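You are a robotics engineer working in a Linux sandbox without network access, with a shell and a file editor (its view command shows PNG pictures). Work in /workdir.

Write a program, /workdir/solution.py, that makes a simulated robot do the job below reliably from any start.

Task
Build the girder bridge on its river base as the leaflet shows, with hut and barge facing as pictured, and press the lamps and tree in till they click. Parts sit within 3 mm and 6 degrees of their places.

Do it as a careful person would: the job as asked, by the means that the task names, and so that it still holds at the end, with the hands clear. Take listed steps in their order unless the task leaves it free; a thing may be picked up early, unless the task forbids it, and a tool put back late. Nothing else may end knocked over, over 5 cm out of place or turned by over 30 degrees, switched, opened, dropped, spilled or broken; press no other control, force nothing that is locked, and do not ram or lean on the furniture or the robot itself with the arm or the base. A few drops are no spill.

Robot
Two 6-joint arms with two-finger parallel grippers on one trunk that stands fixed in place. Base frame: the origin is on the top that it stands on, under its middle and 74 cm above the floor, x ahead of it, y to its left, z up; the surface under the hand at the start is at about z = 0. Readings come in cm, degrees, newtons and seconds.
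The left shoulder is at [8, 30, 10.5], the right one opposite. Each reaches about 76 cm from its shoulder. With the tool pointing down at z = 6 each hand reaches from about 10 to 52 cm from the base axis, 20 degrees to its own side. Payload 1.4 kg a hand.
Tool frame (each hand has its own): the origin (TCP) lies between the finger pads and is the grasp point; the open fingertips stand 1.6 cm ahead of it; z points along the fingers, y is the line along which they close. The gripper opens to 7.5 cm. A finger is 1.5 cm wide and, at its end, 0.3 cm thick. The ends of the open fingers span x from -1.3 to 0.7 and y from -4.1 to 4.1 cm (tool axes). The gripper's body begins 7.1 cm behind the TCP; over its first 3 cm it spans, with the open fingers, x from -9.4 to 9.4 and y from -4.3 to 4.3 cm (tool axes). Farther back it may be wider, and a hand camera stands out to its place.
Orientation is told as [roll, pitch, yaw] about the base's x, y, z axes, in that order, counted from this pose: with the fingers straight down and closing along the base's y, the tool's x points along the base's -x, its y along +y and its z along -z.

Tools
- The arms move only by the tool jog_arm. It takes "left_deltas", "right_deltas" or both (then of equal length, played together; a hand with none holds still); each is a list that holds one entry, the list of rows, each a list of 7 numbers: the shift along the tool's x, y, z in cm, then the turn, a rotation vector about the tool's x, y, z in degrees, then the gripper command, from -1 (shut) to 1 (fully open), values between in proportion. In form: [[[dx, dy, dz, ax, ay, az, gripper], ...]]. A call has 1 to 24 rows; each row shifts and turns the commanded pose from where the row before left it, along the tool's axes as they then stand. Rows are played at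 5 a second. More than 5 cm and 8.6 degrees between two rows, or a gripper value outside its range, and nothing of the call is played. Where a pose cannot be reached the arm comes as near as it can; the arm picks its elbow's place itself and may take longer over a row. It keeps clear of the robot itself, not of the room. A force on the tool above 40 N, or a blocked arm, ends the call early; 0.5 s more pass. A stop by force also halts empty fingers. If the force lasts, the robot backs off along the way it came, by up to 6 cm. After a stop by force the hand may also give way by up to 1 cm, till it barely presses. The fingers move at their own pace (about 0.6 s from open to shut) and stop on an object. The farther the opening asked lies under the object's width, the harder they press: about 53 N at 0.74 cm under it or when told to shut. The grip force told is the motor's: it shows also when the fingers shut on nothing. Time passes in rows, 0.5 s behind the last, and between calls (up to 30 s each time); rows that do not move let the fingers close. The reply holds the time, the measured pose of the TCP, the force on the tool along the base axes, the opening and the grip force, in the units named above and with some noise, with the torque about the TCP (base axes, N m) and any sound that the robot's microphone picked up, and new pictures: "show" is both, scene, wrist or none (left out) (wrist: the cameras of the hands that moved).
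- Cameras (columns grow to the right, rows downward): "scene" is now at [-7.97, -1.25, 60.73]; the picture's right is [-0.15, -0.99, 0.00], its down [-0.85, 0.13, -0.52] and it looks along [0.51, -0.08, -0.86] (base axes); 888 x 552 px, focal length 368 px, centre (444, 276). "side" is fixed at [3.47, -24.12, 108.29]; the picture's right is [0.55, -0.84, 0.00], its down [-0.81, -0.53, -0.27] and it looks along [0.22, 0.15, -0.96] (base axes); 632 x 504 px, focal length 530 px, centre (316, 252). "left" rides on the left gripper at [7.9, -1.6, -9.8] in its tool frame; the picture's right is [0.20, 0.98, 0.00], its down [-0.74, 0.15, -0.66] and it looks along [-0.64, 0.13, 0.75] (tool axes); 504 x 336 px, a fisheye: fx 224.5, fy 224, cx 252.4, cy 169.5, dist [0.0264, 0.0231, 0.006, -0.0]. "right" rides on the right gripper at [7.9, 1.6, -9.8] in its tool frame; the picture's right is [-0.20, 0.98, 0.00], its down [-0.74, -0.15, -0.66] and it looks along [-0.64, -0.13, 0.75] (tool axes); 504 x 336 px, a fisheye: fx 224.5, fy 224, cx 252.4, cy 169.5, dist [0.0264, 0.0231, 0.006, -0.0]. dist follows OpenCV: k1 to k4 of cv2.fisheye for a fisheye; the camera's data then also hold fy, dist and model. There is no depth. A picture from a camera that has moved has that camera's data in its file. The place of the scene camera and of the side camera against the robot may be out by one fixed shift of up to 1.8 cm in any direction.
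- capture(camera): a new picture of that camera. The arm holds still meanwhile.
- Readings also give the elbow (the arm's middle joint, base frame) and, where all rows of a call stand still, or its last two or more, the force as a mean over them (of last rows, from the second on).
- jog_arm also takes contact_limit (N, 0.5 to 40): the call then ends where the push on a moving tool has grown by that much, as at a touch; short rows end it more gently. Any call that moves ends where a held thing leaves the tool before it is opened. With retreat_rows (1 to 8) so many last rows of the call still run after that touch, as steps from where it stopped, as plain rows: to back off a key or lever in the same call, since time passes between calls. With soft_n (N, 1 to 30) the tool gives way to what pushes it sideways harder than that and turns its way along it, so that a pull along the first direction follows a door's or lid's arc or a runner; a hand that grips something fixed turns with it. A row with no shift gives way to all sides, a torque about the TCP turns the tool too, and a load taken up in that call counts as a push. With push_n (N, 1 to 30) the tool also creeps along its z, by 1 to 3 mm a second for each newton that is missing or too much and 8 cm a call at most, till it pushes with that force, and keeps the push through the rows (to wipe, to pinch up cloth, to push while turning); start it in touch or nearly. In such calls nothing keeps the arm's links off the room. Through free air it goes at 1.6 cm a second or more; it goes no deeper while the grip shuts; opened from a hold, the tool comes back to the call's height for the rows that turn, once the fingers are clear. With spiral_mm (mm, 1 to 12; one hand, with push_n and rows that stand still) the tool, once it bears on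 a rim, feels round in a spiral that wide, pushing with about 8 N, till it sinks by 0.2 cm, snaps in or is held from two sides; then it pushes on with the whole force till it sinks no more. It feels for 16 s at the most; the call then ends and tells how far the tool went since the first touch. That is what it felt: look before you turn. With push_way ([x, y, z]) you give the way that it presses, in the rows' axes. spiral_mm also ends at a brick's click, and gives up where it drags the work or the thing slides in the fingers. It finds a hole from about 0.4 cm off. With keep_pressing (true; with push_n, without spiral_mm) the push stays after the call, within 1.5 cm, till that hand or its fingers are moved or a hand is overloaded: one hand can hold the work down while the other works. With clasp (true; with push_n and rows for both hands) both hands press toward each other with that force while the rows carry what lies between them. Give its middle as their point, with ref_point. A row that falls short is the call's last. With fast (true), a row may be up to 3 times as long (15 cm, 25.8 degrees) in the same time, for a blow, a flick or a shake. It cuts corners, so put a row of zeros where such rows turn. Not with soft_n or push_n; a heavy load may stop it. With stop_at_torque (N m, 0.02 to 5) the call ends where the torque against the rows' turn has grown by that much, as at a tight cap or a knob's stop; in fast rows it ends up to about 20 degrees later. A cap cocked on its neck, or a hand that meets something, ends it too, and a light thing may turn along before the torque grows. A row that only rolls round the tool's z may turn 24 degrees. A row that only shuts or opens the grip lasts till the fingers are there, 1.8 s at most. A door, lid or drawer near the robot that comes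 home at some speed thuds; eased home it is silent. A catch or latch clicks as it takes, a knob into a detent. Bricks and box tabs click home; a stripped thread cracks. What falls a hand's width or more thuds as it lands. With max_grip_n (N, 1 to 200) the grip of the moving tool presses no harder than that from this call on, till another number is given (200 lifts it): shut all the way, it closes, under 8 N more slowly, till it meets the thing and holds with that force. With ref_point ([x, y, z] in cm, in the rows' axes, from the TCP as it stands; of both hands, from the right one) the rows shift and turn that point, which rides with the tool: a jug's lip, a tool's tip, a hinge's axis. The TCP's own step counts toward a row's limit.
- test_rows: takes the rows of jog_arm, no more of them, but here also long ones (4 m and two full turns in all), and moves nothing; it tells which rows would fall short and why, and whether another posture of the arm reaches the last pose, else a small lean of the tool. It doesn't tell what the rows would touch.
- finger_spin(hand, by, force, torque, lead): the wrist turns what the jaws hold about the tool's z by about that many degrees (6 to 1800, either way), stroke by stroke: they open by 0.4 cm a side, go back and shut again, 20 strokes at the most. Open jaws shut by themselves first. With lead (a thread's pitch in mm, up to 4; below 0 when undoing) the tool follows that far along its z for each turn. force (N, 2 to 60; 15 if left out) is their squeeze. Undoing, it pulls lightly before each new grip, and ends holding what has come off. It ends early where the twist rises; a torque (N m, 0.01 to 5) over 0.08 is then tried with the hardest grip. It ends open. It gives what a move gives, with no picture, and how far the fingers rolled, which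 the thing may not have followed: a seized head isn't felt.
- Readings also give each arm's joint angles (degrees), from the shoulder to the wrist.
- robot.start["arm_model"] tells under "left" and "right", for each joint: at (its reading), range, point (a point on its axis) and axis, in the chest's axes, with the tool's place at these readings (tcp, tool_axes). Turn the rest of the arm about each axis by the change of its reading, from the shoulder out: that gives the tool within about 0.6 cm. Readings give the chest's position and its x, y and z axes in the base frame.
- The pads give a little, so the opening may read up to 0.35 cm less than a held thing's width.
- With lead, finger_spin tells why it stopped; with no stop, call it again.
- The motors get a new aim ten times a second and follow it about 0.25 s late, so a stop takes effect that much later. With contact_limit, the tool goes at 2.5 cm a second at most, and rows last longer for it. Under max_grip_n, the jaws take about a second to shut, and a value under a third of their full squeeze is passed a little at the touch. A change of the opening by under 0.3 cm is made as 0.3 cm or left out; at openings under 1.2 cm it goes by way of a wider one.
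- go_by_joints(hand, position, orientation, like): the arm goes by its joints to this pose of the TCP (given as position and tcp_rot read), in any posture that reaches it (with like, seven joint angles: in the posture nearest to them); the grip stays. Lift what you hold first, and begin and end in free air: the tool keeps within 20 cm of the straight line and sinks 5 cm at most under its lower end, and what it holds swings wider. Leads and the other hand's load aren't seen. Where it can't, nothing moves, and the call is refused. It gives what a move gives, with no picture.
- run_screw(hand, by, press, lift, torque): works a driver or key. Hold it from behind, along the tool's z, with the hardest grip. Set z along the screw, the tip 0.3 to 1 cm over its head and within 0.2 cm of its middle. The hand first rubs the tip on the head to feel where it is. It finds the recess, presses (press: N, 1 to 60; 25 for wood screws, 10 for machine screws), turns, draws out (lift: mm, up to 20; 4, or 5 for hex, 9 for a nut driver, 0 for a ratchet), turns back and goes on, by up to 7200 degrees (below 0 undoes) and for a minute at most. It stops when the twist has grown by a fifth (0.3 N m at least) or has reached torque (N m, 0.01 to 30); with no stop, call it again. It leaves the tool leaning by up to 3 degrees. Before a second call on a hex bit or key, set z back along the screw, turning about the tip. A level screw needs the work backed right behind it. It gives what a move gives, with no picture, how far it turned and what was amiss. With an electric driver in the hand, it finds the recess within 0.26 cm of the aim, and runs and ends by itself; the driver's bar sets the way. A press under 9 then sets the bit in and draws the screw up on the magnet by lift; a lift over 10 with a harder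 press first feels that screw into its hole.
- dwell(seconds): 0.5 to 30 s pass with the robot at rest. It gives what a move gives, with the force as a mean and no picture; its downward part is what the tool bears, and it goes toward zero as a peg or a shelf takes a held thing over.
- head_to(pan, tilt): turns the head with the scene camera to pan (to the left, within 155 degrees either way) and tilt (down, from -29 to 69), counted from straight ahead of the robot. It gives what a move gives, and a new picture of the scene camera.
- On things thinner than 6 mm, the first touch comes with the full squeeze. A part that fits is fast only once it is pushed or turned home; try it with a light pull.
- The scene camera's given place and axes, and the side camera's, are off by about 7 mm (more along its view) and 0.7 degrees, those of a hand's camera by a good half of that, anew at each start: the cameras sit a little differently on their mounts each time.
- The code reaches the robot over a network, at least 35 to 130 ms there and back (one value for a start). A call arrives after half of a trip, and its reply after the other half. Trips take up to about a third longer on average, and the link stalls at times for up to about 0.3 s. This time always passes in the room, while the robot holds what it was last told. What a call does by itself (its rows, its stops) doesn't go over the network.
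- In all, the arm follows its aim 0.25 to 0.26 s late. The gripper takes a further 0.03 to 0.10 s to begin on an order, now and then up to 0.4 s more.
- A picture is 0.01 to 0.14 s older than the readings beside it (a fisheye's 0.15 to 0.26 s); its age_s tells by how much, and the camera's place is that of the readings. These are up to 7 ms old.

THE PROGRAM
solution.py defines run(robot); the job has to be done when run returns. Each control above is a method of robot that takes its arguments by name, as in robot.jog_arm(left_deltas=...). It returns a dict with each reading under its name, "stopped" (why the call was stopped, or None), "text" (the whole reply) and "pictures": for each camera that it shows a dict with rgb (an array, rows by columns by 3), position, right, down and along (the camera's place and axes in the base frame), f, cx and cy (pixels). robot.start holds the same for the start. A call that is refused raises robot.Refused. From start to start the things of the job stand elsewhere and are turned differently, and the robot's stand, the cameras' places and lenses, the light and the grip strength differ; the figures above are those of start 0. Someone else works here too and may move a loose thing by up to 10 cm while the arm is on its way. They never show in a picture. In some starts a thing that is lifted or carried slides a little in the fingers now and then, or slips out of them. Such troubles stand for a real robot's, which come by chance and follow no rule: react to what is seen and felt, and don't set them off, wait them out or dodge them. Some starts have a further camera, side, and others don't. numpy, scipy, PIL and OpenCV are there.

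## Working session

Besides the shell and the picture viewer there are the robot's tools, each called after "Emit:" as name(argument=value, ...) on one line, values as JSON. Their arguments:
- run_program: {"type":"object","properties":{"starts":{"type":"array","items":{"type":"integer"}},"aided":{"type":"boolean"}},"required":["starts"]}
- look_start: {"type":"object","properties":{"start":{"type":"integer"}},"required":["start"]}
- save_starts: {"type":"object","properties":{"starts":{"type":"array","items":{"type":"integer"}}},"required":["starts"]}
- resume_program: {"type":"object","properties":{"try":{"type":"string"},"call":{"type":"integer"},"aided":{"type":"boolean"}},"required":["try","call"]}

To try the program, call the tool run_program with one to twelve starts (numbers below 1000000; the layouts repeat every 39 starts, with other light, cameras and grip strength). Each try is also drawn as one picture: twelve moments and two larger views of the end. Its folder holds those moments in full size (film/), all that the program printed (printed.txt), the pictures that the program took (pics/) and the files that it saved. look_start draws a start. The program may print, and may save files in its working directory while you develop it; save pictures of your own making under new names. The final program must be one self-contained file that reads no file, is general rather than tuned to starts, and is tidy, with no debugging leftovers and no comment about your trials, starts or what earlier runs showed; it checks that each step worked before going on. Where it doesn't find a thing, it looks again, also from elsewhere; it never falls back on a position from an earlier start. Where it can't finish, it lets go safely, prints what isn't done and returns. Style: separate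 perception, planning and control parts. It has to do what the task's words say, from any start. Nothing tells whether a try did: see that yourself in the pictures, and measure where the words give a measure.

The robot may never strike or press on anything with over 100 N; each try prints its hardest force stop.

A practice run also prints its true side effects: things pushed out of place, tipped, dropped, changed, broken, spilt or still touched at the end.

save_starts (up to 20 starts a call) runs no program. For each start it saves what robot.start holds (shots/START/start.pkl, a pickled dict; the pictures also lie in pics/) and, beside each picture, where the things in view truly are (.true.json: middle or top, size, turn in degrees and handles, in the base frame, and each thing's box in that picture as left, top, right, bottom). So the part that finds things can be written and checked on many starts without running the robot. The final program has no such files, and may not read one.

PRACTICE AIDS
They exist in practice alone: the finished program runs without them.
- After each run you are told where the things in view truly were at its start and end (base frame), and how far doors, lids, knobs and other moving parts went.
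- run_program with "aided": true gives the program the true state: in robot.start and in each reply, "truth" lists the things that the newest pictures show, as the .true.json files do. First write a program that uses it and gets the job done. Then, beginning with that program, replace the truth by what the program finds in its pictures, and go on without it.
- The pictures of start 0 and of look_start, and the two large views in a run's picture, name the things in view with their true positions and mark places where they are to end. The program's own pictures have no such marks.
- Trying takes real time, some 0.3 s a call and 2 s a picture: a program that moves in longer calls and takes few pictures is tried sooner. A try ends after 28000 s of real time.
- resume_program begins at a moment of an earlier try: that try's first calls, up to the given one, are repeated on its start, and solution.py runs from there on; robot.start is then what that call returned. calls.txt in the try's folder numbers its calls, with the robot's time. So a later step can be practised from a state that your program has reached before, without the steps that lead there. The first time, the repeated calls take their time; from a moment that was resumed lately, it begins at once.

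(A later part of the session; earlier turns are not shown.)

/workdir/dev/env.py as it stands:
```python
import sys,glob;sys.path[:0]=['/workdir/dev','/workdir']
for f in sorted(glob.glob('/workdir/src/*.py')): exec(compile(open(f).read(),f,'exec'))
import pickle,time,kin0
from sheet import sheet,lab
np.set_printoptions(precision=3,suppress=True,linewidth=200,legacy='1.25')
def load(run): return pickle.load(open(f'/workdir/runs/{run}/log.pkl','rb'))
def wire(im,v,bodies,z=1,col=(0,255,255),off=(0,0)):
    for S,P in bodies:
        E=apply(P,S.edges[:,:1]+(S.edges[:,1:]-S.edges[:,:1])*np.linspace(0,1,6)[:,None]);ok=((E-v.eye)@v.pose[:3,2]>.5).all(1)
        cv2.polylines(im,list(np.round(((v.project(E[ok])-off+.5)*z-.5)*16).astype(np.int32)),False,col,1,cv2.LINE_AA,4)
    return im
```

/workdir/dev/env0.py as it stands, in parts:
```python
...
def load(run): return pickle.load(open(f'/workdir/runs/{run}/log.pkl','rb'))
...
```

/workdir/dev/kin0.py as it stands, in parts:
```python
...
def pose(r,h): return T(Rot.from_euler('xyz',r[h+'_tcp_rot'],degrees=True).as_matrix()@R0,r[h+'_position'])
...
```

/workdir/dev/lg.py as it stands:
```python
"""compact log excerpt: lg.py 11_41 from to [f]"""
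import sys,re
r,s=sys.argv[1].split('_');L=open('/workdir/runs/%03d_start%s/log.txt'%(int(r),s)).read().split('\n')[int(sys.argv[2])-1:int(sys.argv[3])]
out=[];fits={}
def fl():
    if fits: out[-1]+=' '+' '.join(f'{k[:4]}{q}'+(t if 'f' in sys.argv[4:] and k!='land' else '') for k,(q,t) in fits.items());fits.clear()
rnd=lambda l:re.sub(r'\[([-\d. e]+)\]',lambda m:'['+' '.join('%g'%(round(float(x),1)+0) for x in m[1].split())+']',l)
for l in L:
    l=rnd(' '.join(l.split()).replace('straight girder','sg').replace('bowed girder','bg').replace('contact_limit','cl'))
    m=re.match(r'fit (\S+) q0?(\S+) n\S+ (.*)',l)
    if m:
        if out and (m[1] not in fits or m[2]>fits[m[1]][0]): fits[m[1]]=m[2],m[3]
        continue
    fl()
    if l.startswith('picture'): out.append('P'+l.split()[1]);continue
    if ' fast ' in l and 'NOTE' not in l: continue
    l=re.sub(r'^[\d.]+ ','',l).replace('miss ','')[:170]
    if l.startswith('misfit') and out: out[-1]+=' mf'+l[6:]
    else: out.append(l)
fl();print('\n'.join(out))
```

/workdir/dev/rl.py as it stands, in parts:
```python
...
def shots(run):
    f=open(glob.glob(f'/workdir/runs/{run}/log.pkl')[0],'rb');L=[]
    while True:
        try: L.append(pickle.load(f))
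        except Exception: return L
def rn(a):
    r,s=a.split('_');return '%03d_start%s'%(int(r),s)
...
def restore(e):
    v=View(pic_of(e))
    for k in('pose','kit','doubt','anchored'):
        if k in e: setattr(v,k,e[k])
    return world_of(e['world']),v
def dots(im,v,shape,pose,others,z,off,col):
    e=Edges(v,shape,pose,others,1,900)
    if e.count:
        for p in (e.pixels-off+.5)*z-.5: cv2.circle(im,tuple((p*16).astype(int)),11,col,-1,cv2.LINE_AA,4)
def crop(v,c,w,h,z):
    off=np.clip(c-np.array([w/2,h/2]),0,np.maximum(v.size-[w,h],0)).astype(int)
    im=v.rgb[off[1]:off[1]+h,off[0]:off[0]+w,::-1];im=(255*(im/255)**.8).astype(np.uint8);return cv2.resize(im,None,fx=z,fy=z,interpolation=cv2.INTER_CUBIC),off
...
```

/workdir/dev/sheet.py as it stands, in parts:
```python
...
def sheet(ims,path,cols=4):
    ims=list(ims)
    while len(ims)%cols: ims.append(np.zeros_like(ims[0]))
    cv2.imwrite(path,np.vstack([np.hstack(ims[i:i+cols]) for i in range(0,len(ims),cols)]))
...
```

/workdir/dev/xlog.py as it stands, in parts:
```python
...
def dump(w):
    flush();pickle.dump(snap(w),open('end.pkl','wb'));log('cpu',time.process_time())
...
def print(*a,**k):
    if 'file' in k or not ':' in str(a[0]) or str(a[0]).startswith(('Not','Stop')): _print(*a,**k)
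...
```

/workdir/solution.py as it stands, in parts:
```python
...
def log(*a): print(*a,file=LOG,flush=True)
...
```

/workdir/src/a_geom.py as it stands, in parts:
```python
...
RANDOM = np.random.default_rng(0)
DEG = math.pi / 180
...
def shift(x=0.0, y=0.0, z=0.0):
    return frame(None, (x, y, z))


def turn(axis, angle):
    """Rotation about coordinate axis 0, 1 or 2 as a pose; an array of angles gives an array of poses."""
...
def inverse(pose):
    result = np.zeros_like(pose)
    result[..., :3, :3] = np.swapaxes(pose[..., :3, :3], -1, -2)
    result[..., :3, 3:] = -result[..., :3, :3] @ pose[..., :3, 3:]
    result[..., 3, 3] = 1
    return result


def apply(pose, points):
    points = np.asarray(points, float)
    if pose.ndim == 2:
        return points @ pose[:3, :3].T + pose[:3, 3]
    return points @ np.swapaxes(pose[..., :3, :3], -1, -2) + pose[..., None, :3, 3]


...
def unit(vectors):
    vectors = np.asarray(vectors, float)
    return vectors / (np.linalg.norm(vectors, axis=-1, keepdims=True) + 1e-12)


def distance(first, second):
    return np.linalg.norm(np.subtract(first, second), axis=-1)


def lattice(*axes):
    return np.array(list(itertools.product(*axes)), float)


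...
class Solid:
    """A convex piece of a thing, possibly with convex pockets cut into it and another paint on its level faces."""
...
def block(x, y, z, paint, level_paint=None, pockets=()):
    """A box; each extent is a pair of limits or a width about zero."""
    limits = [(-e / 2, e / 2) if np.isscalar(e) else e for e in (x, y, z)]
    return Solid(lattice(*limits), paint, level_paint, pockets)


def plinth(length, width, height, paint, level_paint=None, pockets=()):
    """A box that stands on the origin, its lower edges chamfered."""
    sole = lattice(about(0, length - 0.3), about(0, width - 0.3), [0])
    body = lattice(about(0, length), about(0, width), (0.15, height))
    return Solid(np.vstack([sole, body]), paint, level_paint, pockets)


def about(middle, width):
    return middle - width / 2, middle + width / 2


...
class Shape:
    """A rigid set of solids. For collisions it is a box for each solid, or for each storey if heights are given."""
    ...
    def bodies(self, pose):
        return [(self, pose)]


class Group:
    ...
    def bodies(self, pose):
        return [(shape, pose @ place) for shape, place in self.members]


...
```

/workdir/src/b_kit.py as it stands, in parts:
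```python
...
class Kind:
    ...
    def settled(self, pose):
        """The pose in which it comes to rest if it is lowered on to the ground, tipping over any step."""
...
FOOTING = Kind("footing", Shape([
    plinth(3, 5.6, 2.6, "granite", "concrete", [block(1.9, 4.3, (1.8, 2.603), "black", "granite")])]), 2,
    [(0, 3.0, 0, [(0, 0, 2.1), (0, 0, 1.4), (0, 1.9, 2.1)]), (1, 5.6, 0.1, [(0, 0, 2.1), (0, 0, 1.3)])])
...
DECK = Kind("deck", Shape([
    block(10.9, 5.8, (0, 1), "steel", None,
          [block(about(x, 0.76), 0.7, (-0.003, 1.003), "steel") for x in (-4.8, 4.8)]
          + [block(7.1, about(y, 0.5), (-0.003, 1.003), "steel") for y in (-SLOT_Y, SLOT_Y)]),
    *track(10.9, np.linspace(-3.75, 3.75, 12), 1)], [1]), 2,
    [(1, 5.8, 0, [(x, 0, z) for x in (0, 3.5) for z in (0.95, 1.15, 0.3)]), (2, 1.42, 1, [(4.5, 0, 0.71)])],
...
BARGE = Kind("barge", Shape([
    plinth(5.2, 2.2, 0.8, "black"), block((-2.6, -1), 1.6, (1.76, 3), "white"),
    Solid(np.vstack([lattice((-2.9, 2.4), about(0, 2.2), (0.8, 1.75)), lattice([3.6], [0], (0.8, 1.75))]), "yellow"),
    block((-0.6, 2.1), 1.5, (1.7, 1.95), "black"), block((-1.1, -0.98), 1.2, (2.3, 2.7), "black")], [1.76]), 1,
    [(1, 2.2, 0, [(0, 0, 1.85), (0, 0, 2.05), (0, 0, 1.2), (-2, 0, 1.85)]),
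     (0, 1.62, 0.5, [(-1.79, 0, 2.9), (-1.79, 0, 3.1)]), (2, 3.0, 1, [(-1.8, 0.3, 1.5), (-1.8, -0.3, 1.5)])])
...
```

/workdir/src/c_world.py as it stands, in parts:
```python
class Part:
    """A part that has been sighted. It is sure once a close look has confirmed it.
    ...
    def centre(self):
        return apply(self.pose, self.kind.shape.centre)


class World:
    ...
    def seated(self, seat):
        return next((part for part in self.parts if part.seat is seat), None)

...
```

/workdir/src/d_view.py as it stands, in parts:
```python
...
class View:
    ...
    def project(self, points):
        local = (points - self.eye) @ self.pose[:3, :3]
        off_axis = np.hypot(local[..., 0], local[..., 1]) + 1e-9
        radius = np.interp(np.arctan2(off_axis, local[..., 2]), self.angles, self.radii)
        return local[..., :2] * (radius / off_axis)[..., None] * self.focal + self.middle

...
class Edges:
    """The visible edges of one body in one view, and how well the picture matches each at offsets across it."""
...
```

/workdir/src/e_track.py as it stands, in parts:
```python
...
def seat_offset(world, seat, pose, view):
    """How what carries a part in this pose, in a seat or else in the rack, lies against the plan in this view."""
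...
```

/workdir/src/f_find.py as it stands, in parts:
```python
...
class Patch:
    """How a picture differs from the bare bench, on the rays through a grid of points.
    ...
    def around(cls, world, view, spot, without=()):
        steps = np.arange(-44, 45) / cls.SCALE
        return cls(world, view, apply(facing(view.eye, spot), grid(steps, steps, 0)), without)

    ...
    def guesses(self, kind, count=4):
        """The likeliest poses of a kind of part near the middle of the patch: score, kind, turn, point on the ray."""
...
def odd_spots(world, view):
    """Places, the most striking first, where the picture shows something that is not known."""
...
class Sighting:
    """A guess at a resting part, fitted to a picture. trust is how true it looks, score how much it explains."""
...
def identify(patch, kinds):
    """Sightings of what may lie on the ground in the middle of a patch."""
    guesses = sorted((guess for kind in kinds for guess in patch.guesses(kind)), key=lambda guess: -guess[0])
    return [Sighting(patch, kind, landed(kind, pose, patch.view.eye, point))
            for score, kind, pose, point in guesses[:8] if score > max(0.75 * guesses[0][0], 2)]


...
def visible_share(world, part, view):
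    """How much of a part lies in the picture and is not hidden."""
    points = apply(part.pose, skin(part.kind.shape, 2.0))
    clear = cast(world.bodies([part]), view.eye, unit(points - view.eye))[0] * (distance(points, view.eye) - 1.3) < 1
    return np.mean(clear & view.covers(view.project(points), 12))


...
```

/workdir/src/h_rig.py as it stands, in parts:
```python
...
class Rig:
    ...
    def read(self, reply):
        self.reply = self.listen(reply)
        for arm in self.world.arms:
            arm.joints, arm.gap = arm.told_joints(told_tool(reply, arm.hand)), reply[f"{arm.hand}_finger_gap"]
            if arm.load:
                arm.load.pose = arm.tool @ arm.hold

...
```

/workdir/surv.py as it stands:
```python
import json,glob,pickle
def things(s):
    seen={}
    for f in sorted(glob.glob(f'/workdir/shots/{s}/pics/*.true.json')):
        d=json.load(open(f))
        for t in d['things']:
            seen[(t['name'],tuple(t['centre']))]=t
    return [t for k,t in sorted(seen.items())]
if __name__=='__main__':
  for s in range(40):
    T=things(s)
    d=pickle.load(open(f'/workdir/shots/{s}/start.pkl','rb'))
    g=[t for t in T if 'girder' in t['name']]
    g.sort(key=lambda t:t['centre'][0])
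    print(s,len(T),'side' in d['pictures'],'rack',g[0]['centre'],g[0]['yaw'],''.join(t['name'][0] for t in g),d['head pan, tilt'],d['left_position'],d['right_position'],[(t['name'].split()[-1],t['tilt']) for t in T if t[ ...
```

```bash
cd /workdir/dev; python lg.py 11_60 1105 1600 | grep -B1 "SETB\|PLAN" | grep -v "^--\|^P[0-9]" | cut -c1-100 | sed 's/SETBACK.*/X/;s/F \[.*\]//' | tr '\n' ' '; echo; python lg.py 11_53 1740 2020 | grep -B1 "SETB\|PLAN" | grep -v "^--\|^P[0-9]" | cut -c1-100 | sed 's/SETBACK.*/X/;s/F \[.*\]//' | tr '\n' ' '; echo; for s in 45 49 52 56; do grep -A60 "PLAN tree" ../runs/011_start$s/log.txt | grep "PLAN\|contact_l" | head -2 | sed 's/.*gap/gap/' | tr '\n' ' '; echo; done; grep "footing" ../runs/011_start60/log.txt | grep -v " fit " | head; python lg.py 11_52 1165 1330 | tail -32 | cut -c1-150; python rl.py 11_60:159z,163z 11_53:248z 11_52:186z,188z,189z
```

```text
PLAN tree tree [18.3 39 4.3] t0 8.6 l(t50 w3.2) l(t50 w3.2) t=979 l 0  gap 2.77 X APPRAISE 1 tre -> tree [18.1 38.9 4.5] t1 trust 0.85 lead 165.61 PLAN tree tree [18.1 38.9 4.5] t1 8.6 l(t50 w3.2) l(t50 w3.2) t=1011 l 0  gap 2.77 X APPRAISE 1 tre -> tree [18.2 38.7 4.5] t1 trust 0.84 lead 162.66 PLAN tree tree [18.2 38.7 4.5] t1 8.7 l(t50 w3.2) l(t50 w3.2) t=1042 l 0  gap 2.77 X APPRAISE 1 tre -> tree [18.3 39 4.5] t1 trust 0.82 lead 165.38 PLAN tree tree [18.3 39 4.5] t1 9.3 l(t51 w3.2) l(t50 w3.2) t=1072 l 0  gap 2.77 X APPRAISE 1 tre -> tree [18.4 39 4.5] t1 trust 0.82 lead 172.79 PLAN tree tree [18.4 39 4.5] t1 11.6 l(t51 w3.2) l(t50 w3.2) t=1099 l 0  gap 2.77 X APPRAISE 1 tre -> tree [18.4 38.9 4.5] t1 trust 0.83 lead 163.29 PLAN tree tree [18.4 38.9 4.5] t1 11.9 l(t50 w3.2) l(t50 w3.2) t=1127 l 0  gap 2.77 X APPRAISE 1 tre -> tree [18.6 39 4.5] t0 trust 0.81 lead 162.62 PLAN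 tree tree [18.6 39 4.5] t0 12.6 l(t50 w3.2) l(t50 w3.2) t=1162 l 0  gap 2.77 X APPRAISE 1 tre -> tree [18.6 38.7 4.5] t1 trust 0.84 lead 175.20 PLAN tree tree [18.6 38.7 4.5] t1 12.9 l(t50 w3.2) l(t50 w3.2) t=1190 l 0  gap 2.77 X APPRAISE 1 tre -> tree [18.5 38.7 4.5] t1 trust 0.84 lead 4.18 PLAN tree tree [18.5 38.7 4.5] t1 15.5 l(t50 w3.2) l(t50 w3.2) t=1215 l 0  gap 2.74 X APPRAISE 1 tre -> tree [18.4 38.5 4.5] t1 trust 0.82 lead 169.81 PLAN tree tree [18.4 38.5 4.5] t1 15.4 l(t50 w3.2) l(t50 w3.2) t=1240 l 0  gap 2.77 X APPRAISE 1 tre -> tree [18.7 38.6 4.5] t1 trust 0.81 lead 168.41 PLAN tree tree [18.7 38.6 4.5] t1 14.0 l(t51 w3.2) l(t50 w3.2) t=1274 X PLAN tree tree [-4.6 -16.4 9.4] t5 6.9 held l(t52 w3.0) t=1347 
PLAN tree tree [-13.8 12.8 5.1] t1 1.3 r(t19 w3.2) r(t20 w3.2) t=1489 r 0  gap 2.77 X APPRAISE 1 tre -> tree [-13.8 12.9 5] t1 trust 0.82 lead 2.65 PLAN tree tree [-13.8 12.9 5] t1 1.3 r(t20 w3.2) r(t20 w3.2) t=1509 r 0  gap 2.77 X APPRAISE 1 tre -> tree [-13.7 12.8 5.2] t0 trust 0.81 lead 3.04 PLAN tree tree [-13.7 12.8 5.2] t0 1.6 r(t10 w3.2) r(t10 w3.2) t=1536 r 0  gap 2.77 X APPRAISE 1 tre -> tree [-13.6 12.9 5.1] t0 trust 0.79 lead 3.19 PLAN tree tree [-13.6 12.9 5.1] t0 1.9 r(t20 w3.2) r(t20 w3.2) t=1560 r 0  gap 2.77 X APPRAISE 1 tre -> tree [-15.2 7.5 2] t105 trust 0.62 lead 3.45 PLAN tree tree [-15.2 7.5 2] t105 12.3 r(t5 w1.4) r(t4 w1.4) r(t54 w3.2) r(t50 w3.2) t=1609 r 0  gap 2.77 X APPRAISE 1 tre -> tree [-16.7 2 2.2] t103 trust 0.75 lead 174.42 PLAN tree tree [-16.7 2 2.2] t103 9.4 r(t53 w3.2) r(t50 w3.2) t=1672 
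PLAN tree tree [15.5 29.1  4.3] t0 4.4 l(t40 w3.2) l(t40 w3.2) t=1250 gap 2.78 
PLAN tree tree [-13.4   4.4   5.1] t1 1.3 r(t20 w3.2) r(t20 w3.2) t=2069 gap 2.82 
PLAN tree tree [-20.2  15.7   5.1] t1 1.3 l(t19 w3.2) l(t20 w3.2) t=1077 gap 2.8 
PLAN tree tree [19.4 36.5  1.3] t104 17.9 l(t37 w1.4) l(t30 w1.4) l(t54 w3.2) l(t50 w3.2) t=953 gap 1.26 
  FOUND footing [-13.3 -32.1   2.2] t0 q0.73
  FOUND footing [-21.3  18.2   2.3] t88 q0.38
  APPRAISE 1 foo -> footing [-13.3 -32.1   2.1] t1 trust 0.79 lead 1.64
  APPRAISE 1 foo -> footing [-21.   17.7   2.3] t87 trust 0.00 lead 0.00
  APPRAISE 2 foo -> footing [-21.   17.1   2.4] t87 trust 0.06 lead 0.11
  FOUND footing [-13.4  27.5   4.4] t99 q0.36
  APPRAISE 1 foo -> footing [-13.4  27.8   4.4] t101 trust 0.00 lead 0.00
  FOUND footing [-22.8 -16.8   2.1] t104 q0.29
  APPRAISE 1 foo -> footing [-21.9 -17.6   2. ] t103 trust 0.00 lead 0.00
  FOUND footing [ 32.5 -21.    1.3] t178 q0.31
P177 land.53 barg.47
P178 land.72 barg.48
l 5 [-0.7 -1.2 1.4] F [0 0 2] gap 2.08
l 5 [1 -2.1 1.1] F [-1 2 3] gap 2.08
l 0 F [0 0 1] gap 3.56
l 6 [1.3 -0.8 -1.1] F [0 -1 -1] gap 3.56
P179 land.70 barg.57
P180 land.70 barg.50
l 4 [-0.5 -1.1 1.9] F [0 0 1] gap 3.56
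P181 land.74 barg.46
l 0 F [0 0 1] gap 2.08
l 10 cl [1.2 -0.8 -1.1] F [-1 3 -1] gap 2.08
P182 land.74 barg.47
P183 land.63 barg.48
l 4 [-0.1 1 0.9] F [0 -1 1] gap 2.08
l 2 [-0.2 0.4 0.2] F [1 0 0] gap 2.08
P184 land.44 barg.42 grou.47 mf [1.3 11.9 12.7] [-1.1 -0.3 12.3] [-1.2 0.5 0.5]
l 1 [-0.2 -0.1 -0.5] F [2 0 1] gap 2.08
P185 land.44 barg.43 grou.46 mf [1 10.8 10.9] [-0.6 1 10.8] [-0.1 0.1 0.1]
l 5 [0.3 -1.2 3.9] F [1 1 11] gap 2.08
P186 land.50 barg.47 grou.50 mf [2.4 3 3.2] [0.2 -2.3 3.1] [-0.6 0 -0.1]
l 3 [0 -2 4.9] F [0 2 20] gap 2.08
P187 land.47 barg.44 grou.47 mf [2.6 2.7 3] [0.3 -2.5 2.8] [0.2 -0.3 0.1]
l 3 [-1 -1.9 3.8] F [-1 3 25] gap 2.08
P188 land.44 barg.46 grou.36 mf [2 1.7 2.2] [0.2 -1.9 1.9] [0.4 -0.4 0.3]
l 2 [-0.5 0.2 0.4] F [-3 3 26] gap 2.08
l 0 F [-2 4 24] gap 3.08 NOTE stopped in row 1 (left hand): the force on the tool passed its limit at 40 N (the readings are from after the stop); the
l 4 [0.6 -0.5 -4.3] F [0 0 -1] gap 3.08
P189 land.53 grou.54 barg.50
UNSEATED barge
l 0 F [0 0 0] gap 7.44
P190 land.62
```

View /workdir/v/a.png

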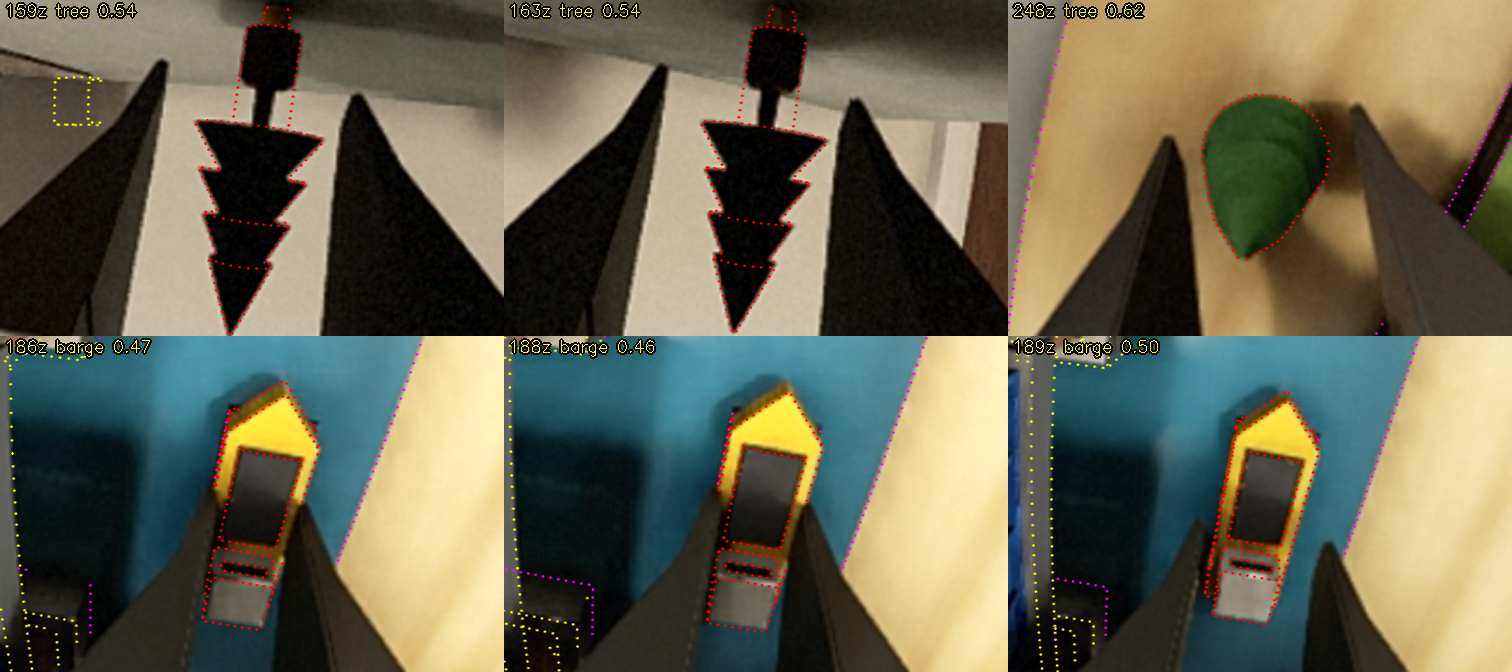

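```bash
cd /workdir/dev; cat > t51.py <<'P'
from rl import *
seat=SN['barge'];C=[]
for r in ('11_52','11_45','11_56','11_53','11_49','11_60'):
    for i,e in enumerate(shots(rn(r))):
        if not e.get('anchored') or not any(p[4]=='barge' for p in e['world']['parts']): continue
        eye=apply(inverse(e['kit']),e['pose'][:3,3]);d=eye-seat.pose[:3,3]
        if np.linalg.norm(d)<24:
            w,v=restore(e);p=w.seated(seat)
            if visible_share(w,p,v)>.65: C.append((r,i,d,w,v))
pickle.dump([(c[0],c[1]) for c in C],open('/tmp/barge.pkl','wb'));print(len(C))
ims=[];used=[]
for want in ((-1,0,.6),(-1,1,.7),(-1,-1,.7),(0,0,1),(-.2,1,.8),(-.2,-1,.8)):
    r,i,d,w,v=c=max([c for c in C if c[:2] not in used],key=lambda c:unit(c[2])@unit(want)-.01*np.linalg.norm(c[2]));used.append(c[:2])
    T=seat_offset(w,seat,seat.pose,v)@seat.pose;z=4;im,off=crop(v,v.project(apply(T,BARGE.shape.centre)),126,100,z)
    e=Edges(v,BARGE.shape,T,w.bodies([w.seated(seat)]),1,900)
    for p in (e.pixels-off+.5)*z-.5: cv2.circle(im,tuple((p*16).astype(int)),16,(0,0,255),-1,cv2.LINE_AA,4)
    ims.append(lab(im,f'{r}:{i} {d.round()}'))
sheet(ims,'/workdir/v/a.png',3)
P
python t51.py
```

```text
70
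```

View /workdir/v/a.png

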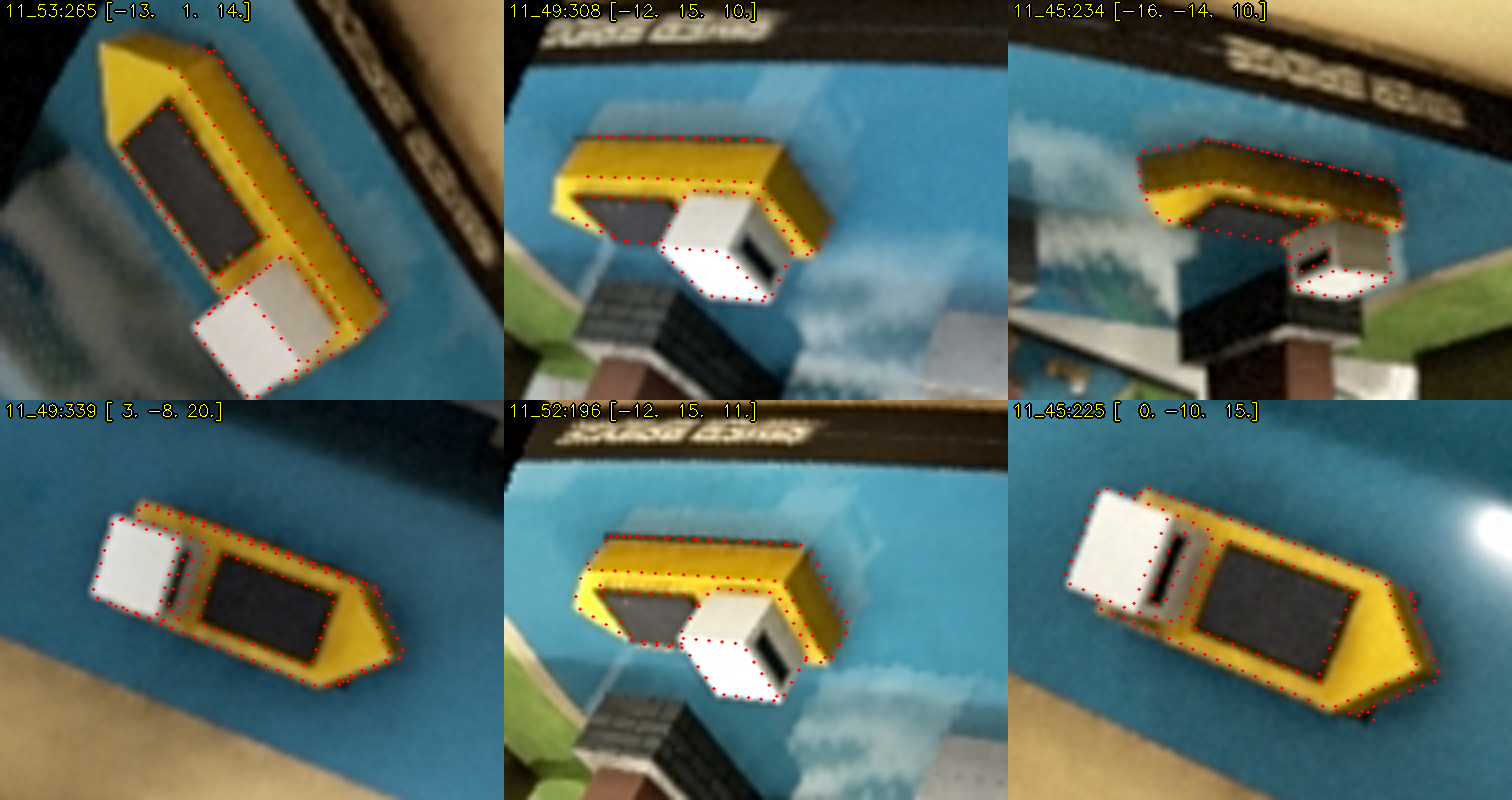

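```bash
cd /workdir/dev; cat > t52.py <<'P'
from rl import *
seat=SN['barge'];want=pickle.load(open('/tmp/barge.pkl','rb'));V=[]
for r in sorted({r for r,i in want}):
    L=shots(rn(r));seen=[]
    for i in [i for q,i in want if q==r]:
        w,v=restore(L[i])
        if any(distance(v.eye,e)<4 for e in seen): continue
        seen.append(v.eye);V.append((v,seat_offset(w,seat,seat.pose,v)@seat.pose,w.bodies([w.seated(seat)])))
print(len(V))
P=dict(st=-2.9,sh=2.3,bow=3.55,w=2.2,top=1.78,c0=-2.6,c1=-1,cw=1.6,ct=3,g0=-.6,g1=2.1,gw=1.5,gt=1.9,w0=2.45,w1=2.75,ww=1.1)
def make(st,sh,bow,w,top,c0,c1,cw,ct,g0,g1,gw,gt,w0,w1,ww):
    return Shape([plinth(5.2,2.2,.8,"black"),block((c0,c1),cw,(top,ct),"white"),Solid(np.vstack([lattice((st,sh),about(0,w),(.8,top)),lattice([bow],[0],(.8,top))]),"yellow"),
      block((g0,g1),gw,(1.6,gt),"slate"),block((c0-.02,c1+.02),ww,(w0,w1),"black")])
def score(P):
    S=make(**P);t=[]
    for v,T,B in V:
        e=Edges(v,S,T,B,1,900);t.append(e.match[:,15:18]@[.25,.5,.25]@e.weight/e.weight.sum())
    return np.mean(t)
print(score(P))
for it in range(3):
    for k in P:
        xs=np.linspace(-.12,.12,5);ys=[score({**P,k:P[k]+x}) for x in xs];c=np.polyfit(xs,ys,2);g=np.linspace(-.1,.1,21);P[k]=round(P[k]+g[np.polyval(c,g).argmax()],2)
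    print(score(P),P,flush=True)
P
python t52.py; python lg.py 11_60 1 330 | grep "FOUND\|APPR\|PLAN\|SETB" | sed -n '22,60p' | cut -c1-90 | grep -i "foo\|PLAN\|SETB"; python rl.py 11_60:0
```

```text
17
0.550519084368869
0.5671153064469557 {'st': -2.91, 'sh': 2.4, 'bow': 3.6, 'w': 2.27, 'top': 1.79, 'c0': -2.61, 'c1': -1.0, 'cw': 1.62, 'ct': 2.98, 'g0': -0.61, 'g1': 2.2, 'gw': 1.56, 'gt': 1.84, 'w0': 2.49, 'w1': 2.85, 'ww': 1.2}
0.5848239541671035 {'st': -2.91, 'sh': 2.37, 'bow': 3.59, 'w': 2.27, 'top': 1.8, 'c0': -2.62, 'c1': -1.0, 'cw': 1.62, 'ct': 2.98, 'g0': -0.62, 'g1': 2.17, 'gw': 1.54, 'gt': 1.94, 'w0': 2.47, 'w1': 2.86, 'ww': 1.19}
0.5854149189352661 {'st': -2.92, 'sh': 2.38, 'bow': 3.59, 'w': 2.27, 'top': 1.8, 'c0': -2.62, 'c1': -1.0, 'cw': 1.62, 'ct': 2.98, 'g0': -0.6, 'g1': 2.17, 'gw': 1.54, 'gt': 1.94, 'w0': 2.46, 'w1': 2.87, 'ww': 1.19}
APPRAISE 1 foo -> footing [-13.3 -32.1 2.1] t1 trust 0.79 lead 1.64
APPRAISE 1 foo -> footing [-21 17.7 2.3] t87 trust 0.00 lead 0.00
APPRAISE 2 foo -> footing [-21 17.1 2.4] t87 trust 0.06 lead 0.11
FOUND footing [-13.4 27.5 4.4] t99 q0.36
APPRAISE 1 foo -> footing [-13.4 27.8 4.4] t101 trust 0.00 lead 0.00
FOUND footing [-22.8 -16.8 2.1] t104 q0.29
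APPRAISE 1 foo -> footing [-21.9 -17.6 2] t103 trust 0.00 lead 0.00
FOUND footing [32.5 -21 1.3] t178 q0.31
FOUND footing [23.5 -22.6 1.5] t92 q0.50
FOUND footing [9.4 -26.9 2.4] t94 q0.39
FOUND footing [16.9 -21.4 1.5] t91 q0.30
APPRAISE 1 foo -> footing [16.7 -21.2 1.5] t88 trust 0.29 lead 9.47
APPRAISE 1 foo -> footing [26.9 -23.2 1.5] t93 trust 0.37 lead 1.41
APPRAISE 1 foo -> footing [9.9 -26.6 2.4] t94 trust 0.21 lead 2.52
APPRAISE 2 foo -> footing [26.9 -23.2 1.5] t95 trust 0.31 lead 17.42
APPRAISE 2 foo -> footing [10.3 -27.3 2.3] t95 trust 0.07 lead 0.34
APPRAISE 1 foo -> footing [31.3 -22.4 1.4] t174 trust 0.39 lead 1.11
APPRAISE 2 foo -> footing [31.1 -18.1 1.4] t177 trust 0.22 lead 1.43
APPRAISE 2 foo -> footing [17.1 -21.4 1.6] t94 trust 0.37 lead 22.57
FOUND footing [16.3 -38.1 2.8] t90 q0.37
```

View /workdir/v/a.png

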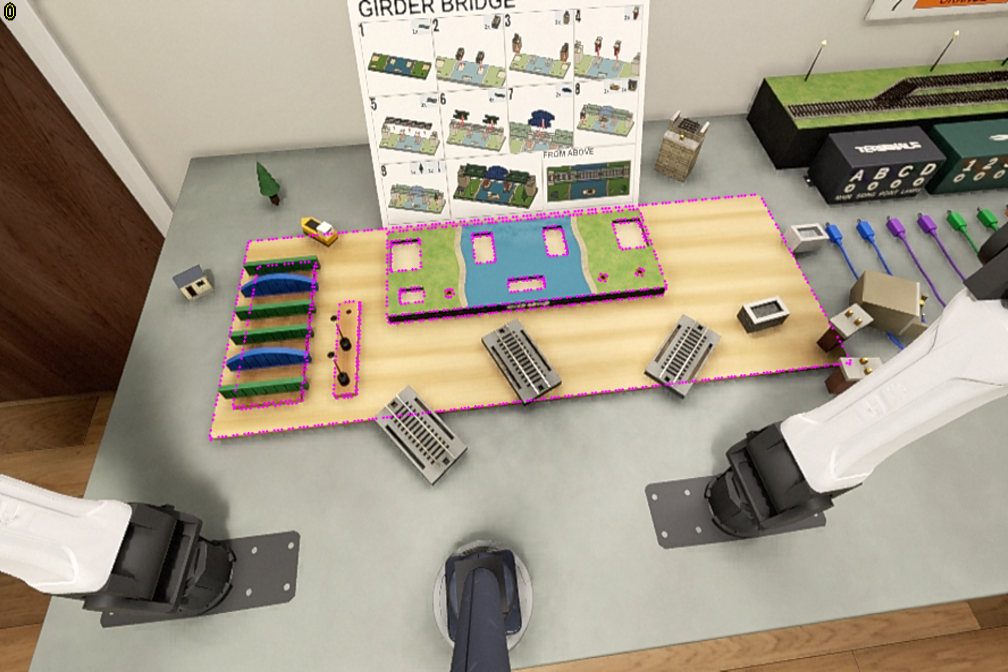

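```bash
cd /workdir/dev; python lg.py 11_60 1 420 | grep "FOUND\|APPR\|PLAN\|SETB" | grep -- " -4[2-9]\| -5[0-9]\|PLAN\|SETB" | cut -c1-130; python - <<'P'
from rl import *
L=shots(rn('11_60'));w,v=restore(L[47])
for p in w.parts:
    if p.centre[1]<-15: print(p.kind.name,p.centre.round(1),p.pose[2,2].round(2),p.sure,p.slack)
print(w.stand[:3,3],[ (a.stand@a.foot)[:2,3] for a in w.arms],w.wary)
P
cat t23.py
```

```text
FOUND abutment [-13.8 -50.7 2.3] t86 q0.68
APPRAISE 1 abu -> abutment [-14 -50.5 2.5] t86 trust 0.70 lead 1.22
PLAN left footing footing [-13.3 -32.1 2.1] t1 1.5 r(t11 w3.0) r(t10 w3.0) t=343
SETBACK there is no way to bring the part there
SETBACK there is no way to bring the part there
SETBACK there is no way to bring the part there
SETBACK there is no way to bring the part there
SETBACK there is no way to bring the part there
SETBACK there is no way to bring the part there
PLAN left abutment abutment [18.4 -29.9 4.5] t0 1.8 r(t30 w5.6) r(t30 w5.6) t=397
PLAN right abutment abutment [-14 -50.5 2.5] t86 10.2 r(t26 w5.6) r(t60 w5.6) r(t0 w5.6) r(t0 w5.6) t=438
abutment [-14.  -50.5   2.5] 0.07 True 0.3
abutment [ 18.4 -29.9   4.5] 1.0 True 0.3
deck [-17.5 -19.5   1.6] 1.0 True 0.3
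pier [-17.7 -40.7   3.8] 1.0 True 0.3
pier [-23.8 -39.7   2.9] 1.0 True 0.3
[-41.758   9.948   0.   ] [array([-35.775,  39.957]), array([-35.78 , -20.043])] False
from sim0 import *
import os;V=os.environ.get('V')
def trial(w,s):
    out=[];t0=time.process_time()
    for seat in SEATS:
      for attempt in range(4):
        t=time.time();L=w.loose(seat.kind)
        if not L: p=part_(seat.kind,seat.pose,.05);p.seat=seat;w.parts.append(p);break
        T=plan_transfer(w,seat,L,());n=[]
        if T is None:
            C=plan_clearing(w,[p.centre for p in L]+[seat.pose[:3,3]],L,())
            if C and attempt<3: out.append('clear '+C.part.kind.name);C.part.pose=C.chain[-1].rest;continue
            out.append('FAIL %s %s'%(seat.name,L[0].centre));L[0].pose,L[0].seat=seat.pose,seat;break
        for a,b in zip(T.chain[::2],T.chain[1::2]):
            if a.in_air or b.in_air: continue
            arm=a.arm;T.part.pose=a.rest
            for o in w.arms:
                if o is not arm: o.joints=np.radians([75*o.side,-10,80,70,0,0])
            p=plan_path(w,arm,arm.joints_for(shift(*a.away)@a.tool),a.gap);n.append(p is not None and len(p))
            arm.load=T.part;arm.gap=a.width;arm.hold=inverse(a.grasp);arm.joints=arm.joints_for(headroom(w,arm,shift(z=seat.kind.lift)@a.tool))
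            p=plan_path(w,arm,arm.joints_for(headroom(w,arm,shift(z=seat.kind.lift)@b.tool)),a.width);n.append(p is not None and len(p))
            arm.load=None;arm.joints=arm.joints_for(shift(*b.away)@b.tool)
        if V and T.cost>5: print('   ',seat.name,'%.1f'%T.cost,describe(T.chain),'%.1fs'%(time.time()-t))
        if T.cost>8 or not all(n): out.append('%s:%.0f/%d%s%s'%(''.join(x[0] for x in seat.name.split()),T.cost,len(T.chain)//2,'*'*any(x.in_air for x in T.chain),'' if all(n) else ' NOPATH%s'%n))
        T.part.pose,T.part.seat,T.part.slack=seat.pose,seat,.05
        break
    print(s,-w.stand[:2,3].round(),'cpu %.0f'%(time.process_time()-t0),*out,flush=True)
if __name__=='__main__':
  for s in map(int,sys.argv[1:]): trial(truth_world(s),s)
```

```bash
cd /workdir/dev; python lg.py 11_60 1 300 | grep "FOUND\|APPR" | tail -4; cat > t53.py <<'P'
from rl import *
L=shots(rn('11_60'));w,v=restore(L[47])
print([(p.centre.round(1),p.sure) for p in w.parts if p.kind is FOOTING])
for i in range(0,36):
    if 'pose' not in L[i]: continue
    w,v=restore(L[i]);p=Part(FOOTING,shift(-.5,-44.5,.3))
    if visible_share(w,p,v)<.7 or (v.fisheye and distance(v.eye,p.centre)>42): continue
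    S=odd_spots(w,v);n=distance(S,p.centre).argmin();patch=Patch.around(w,v,S[n])
    print(i,v.fisheye,n,S[n].round(1),[round(float(g[0]),1) for g in patch.guesses(FOOTING)],[(apply(s.pose,FOOTING.shape.centre).round(1),round(s.pose[2,2],2),round(s.trust,2)) for s in sorted(identify(patch,[FOOTING]),key=lambda s:-s.score)[:1]])
P
python t53.py
```

```text
FOUND footing [-38.7 39.9 1.5] t101 q0.68
APPRAISE 1 foo -> footing [-38.1 39.7 1.4] t92 trust 0.25 lead 1.13
FOUND footing [31.2 15.7 1.3] t172 q0.31
APPRAISE 1 foo -> footing [32.4 18.3 1.5] t84 trust 0.61 lead 1.27
[(array([2.8, 5.5, 3.2]), True), (array([32.4, 18.3,  1.5]), True)]
0 False 10 [ -0.7 -49.2   1.5] [2.4, 2.2, 2.2, 2.2] [(array([ -1.1, -45.9,   1.3]), -1.0, 0.27)]
7 False 10 [ -0.7 -49.2   1.5] [2.3, 2.2, 2.2, 2.1] [(array([ -0.6, -45.1,   1.3]), -0.99, 0.32)]
17 True 1 [ -0.7 -49.6   1.5] [2.3, 2.0, 1.9, 1.8] [(array([ -1.2, -45. ,   1.3]), -1.0, 0.38)]
26 True 1 [ -5.5 -39.2   1.5] [2.7, 2.7, 2.6, 2.6] [(array([ -8.5, -39.3,   3.8]), -0.05, 0.32)]
```

```bash
cd /workdir/dev; cat > t54.py <<'P'
from rl import *
ims=[]
def show(r,i,kind,c,tilts):
    w,v=restore(shots(rn(r))[i]);w.parts=[p for p in w.parts if distance(p.centre,c)>2.5];patch=Patch.around(w,v,np.array(c))
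    S=[Sighting(patch,kind,kind.settled(shift(*c+RANDOM.normal(0,.5,3))@turn(2,y*DEG)@shift(*-kind.shape.centre))) for y in range(0,180,6)]
    s=max(S,key=lambda s:s.score);print(r,i,apply(s.pose,kind.shape.centre).round(1),np.degrees(np.arccos(s.pose[2,2])).round(),'q %.2f like %.2f trust %.2f score %.1f'%(s.quality,s.likeness,s.trust,s.score),'|',[(round(float(g[0]),1),round(g[2][2,2])) for g in patch.guesses(kind,8)],[(round(x.pose[2,2],2),round(x.trust,2),round(x.score,1)) for x in identify(patch,[kind])])
    z=3.6;im,off=crop(v,v.project(np.array(c)),100,90,z);dots(im,v,kind.shape,s.pose,patch.bodies,z,off,(0,0,255));ims.append(im)
for i in (0,17): show('11_60',i,FOOTING,(-.5,-44.5,1.7),0)
import re
n=[k for k,l in enumerate(open('/workdir/runs/011_start49/log.txt').read().split('\n')[:120]) if 'picture' in l];print(len(n)-1)
for i in (0,len(n)-1): show('11_49',i,DECK,(-21.2,-28.4,1.6),0)
sheet(ims,'/workdir/v/a.png',4)
P
python t54.py
```

```text
11_60 0 [ -0.7 -44.5   1.8] 9.0 q 0.56 like 0.18 trust 0.38 score 1.8 | [(2.5, 0), (2.4, -1), (2.3, -1), (2.3, 1), (2.2, 0), (2.2, 0), (2.2, 0), (2.2, 0)] [(0.02, 0.29, 1.2), (-0.99, 0.31, 1.2), (-1.0, 0.26, 1.2), (1.0, 0.25, 1.0)]
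11_60 17 [ -0.7 -44.5   1.8] 10.0 q 0.77 like 0.48 trust 0.65 score 5.4 | [(2.9, -1), (2.9, 1), (2.5, 0), (2.4, 0), (2.3, 0), (2.3, -1), (2.2, 0), (2.1, 0)] [(-1.0, 0.37, 2.6), (0.99, 0.64, 5.1), (-0.07, 0.3, 1.7), (-0.06, 0.35, 1.7)]
14
11_49 0 [-21.1 -28.7   1.6] 8.0 q 0.64 like 0.89 trust 0.72 score 31.8 | [(9.5, 1), (8.7, -1), (6.0, -1), (5.9, 1)] [(0.99, 0.72, 32.0), (-0.99, 0.61, 19.7)]
11_49 14 [-21.1 -28.8   1.5] 8.0 q 0.54 like 0.51 trust 0.53 score 5.0 | [(2.3, 1), (2.2, 1), (2.2, 1), (2.1, -1), (2.0, -1), (1.8, -1), (1.8, -1)] [(1.0, 0.0, -0.0), (0.99, 0.06, 0.0), (1.0, 0.0, -0.0), (-1.0, 0.12, 0.2)]
```

View /workdir/v/a.png

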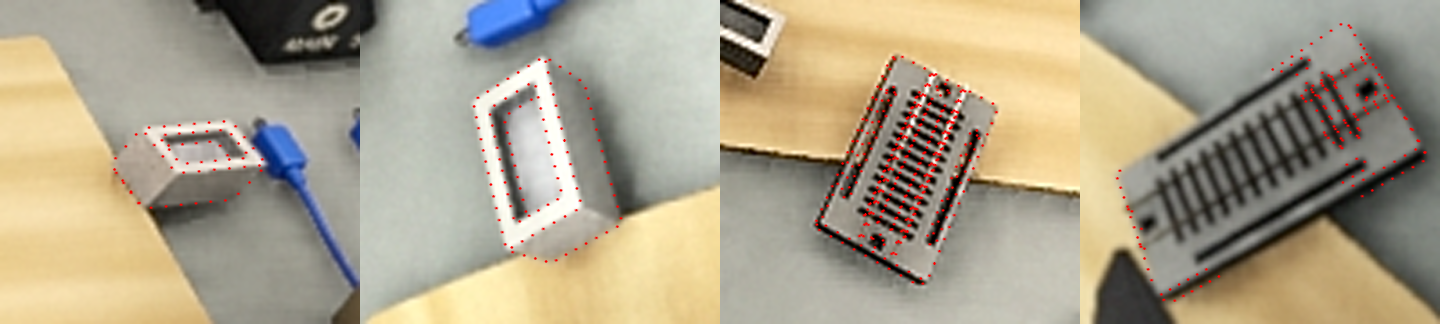

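```bash
cd /workdir/dev; grep "PLAN.*girder" ../runs/011_start53/log.txt | sed 's/straight girder/sg/g;s/bowed girder/bg/g;s/ w0.7//g' | cut -c1-170; python lg.py 11_53 1115 1140 | cut -c1-150 | tail -9;  python lg.py 11_45 240 340 | cut -c1-420 | grep -B2 "SETB\|PLAN"; grep -m1 "out of reach" ../runs/011_start45/log.txt | cut -c100-700; cat sim0.py | head -30
```

```text
PLAN rear left sg sg [-16.3  35.3   2.5] t1 13.7 l(t40) l*(t86) r*(t89) r(t30) t=915
PLAN front left sg sg [-4.8 35.3  2.4] t4 7.2 l(t20) l(t21) t=995
PLAN front right sg sg [ 2.9 35.3  2.4] t3 13.8 l(t40) l*(t83) r*(t91) r(t30) t=1126
PLAN rear middle bg bg [-12.4  35.3   3. ] t1 3.8 r(t30) r(t30) t=1204
PLAN front middle bg bg [-1.  35.3  3. ] t1 7.4 r(t41) r(t40) t=1239
l 1 [0.5 -0.5 1.2] F [-6 5 -2] gap 0.61
l 2 [-0.3 -0.4 -0.8] F [-1 2 -1] gap 0.61
P163 land.64 sg.45 grou.40 mf [0.5 10.5 10.7] [-0.5 0.4 10.6] [0 0.2 -0.1]
l 5 [-0.2 -1.8 2.4] F [4 -3 5] gap 0.61
P164 land.65 sg.50 grou.39 mf [0.8 0.4 0.8] [0.1 -0.8 0.6] [-0.3 -0.3 0.1]
l 0 F [2 -1 1] gap 1.6
SETBACK a pose is out of reach
P165 land.61
P48 land.58 foot.69 grou.60 mf [0.3 -0.1 0.3] [-0.3 -0.2 0.1] [-0.1 0.8 0.1]
r 0 F [-3 -2 0] gap 6.53
SETBACK a pose is out of reach
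d as far as the arm can: row 2 (row 2: joint 4 at its end (1 is at the shoulder); short by 0.7 cm and 0.0 degrees)
"""offline worlds from truth"""
from env import *
import surv
kits=pickle.load(open('/workdir/dev/kits.pkl','rb'))
NAME={'pier footing':FOOTING,'stone abutment':ABUTMENT,'brick pier':PIER,'track deck':DECK,'straight girder':STRAIGHT,'bowed girder':BOWED,'lineside hut':HUT}
MOUNTS={'left':twist([7.864,-1.629,-9.799,-0.599,-0.488,1.304]),'right':twist([7.875,1.64,-9.734,-0.515,-0.633,1.69])}
TILT=[]
def part_(k,P,s):
    p=Part(k,P);p.sure=True;p.slack=s;return p
def truth_world(s):
    S=inverse(kits[s]['K']);w=World([Arm(h,MOUNTS[h]) for h in HANDS]);w.stand=S;w.wary=False
    for a in w.arms: a.stand=S;a.joints=np.radians([75*a.side,-10,80,70,0,0])
    for t in surv.things(s):
        k=NAME.get(t['name'])
        if k is None or 'girder' in t['name']: continue
        c=apply(S,t['centre']);r=min(k.rests,key=lambda r:abs(math.acos(np.clip(r[2,2],-1,1))-t['tilt']*DEG))
        P=turn(2,t['yaw']*DEG)@r;P[:3,3]+=c-apply(P,k.shape.centre);P=k.settled(P);P=k.settled(shift(*(c-apply(P,k.shape.centre)))@P);TILT.append((s,k.name,t['tilt'],round(math.acos(np.clip(P[2,2],-1,1))/DEG)));w.parts.append(part_(k,P,.2))
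    for k,P in zip((STRAIGHT,BOWED,STRAIGHT,STRAIGHT,BOWED,STRAIGHT),RACK_SLOTS): w.parts.append(part_(k,P,.1))
    for P in HOLDER_HOLES[:2]: w.parts.append(part_(LAMP,P,.1))
    return w
def describe(ch):
    return ' '.join('%s%s(t%.0f w%.1f)'%(s.arm.hand[0],'*' if s.in_air else '',math.degrees(math.acos(-s.tool[2,2]*.999999)),s.width) for s in ch if s)
def plan_path(w,arm,goal,gap):
    arm.gap=gap;p=Way(w,arm,goal).find();return p and np.array([arm.joints,*p])
```

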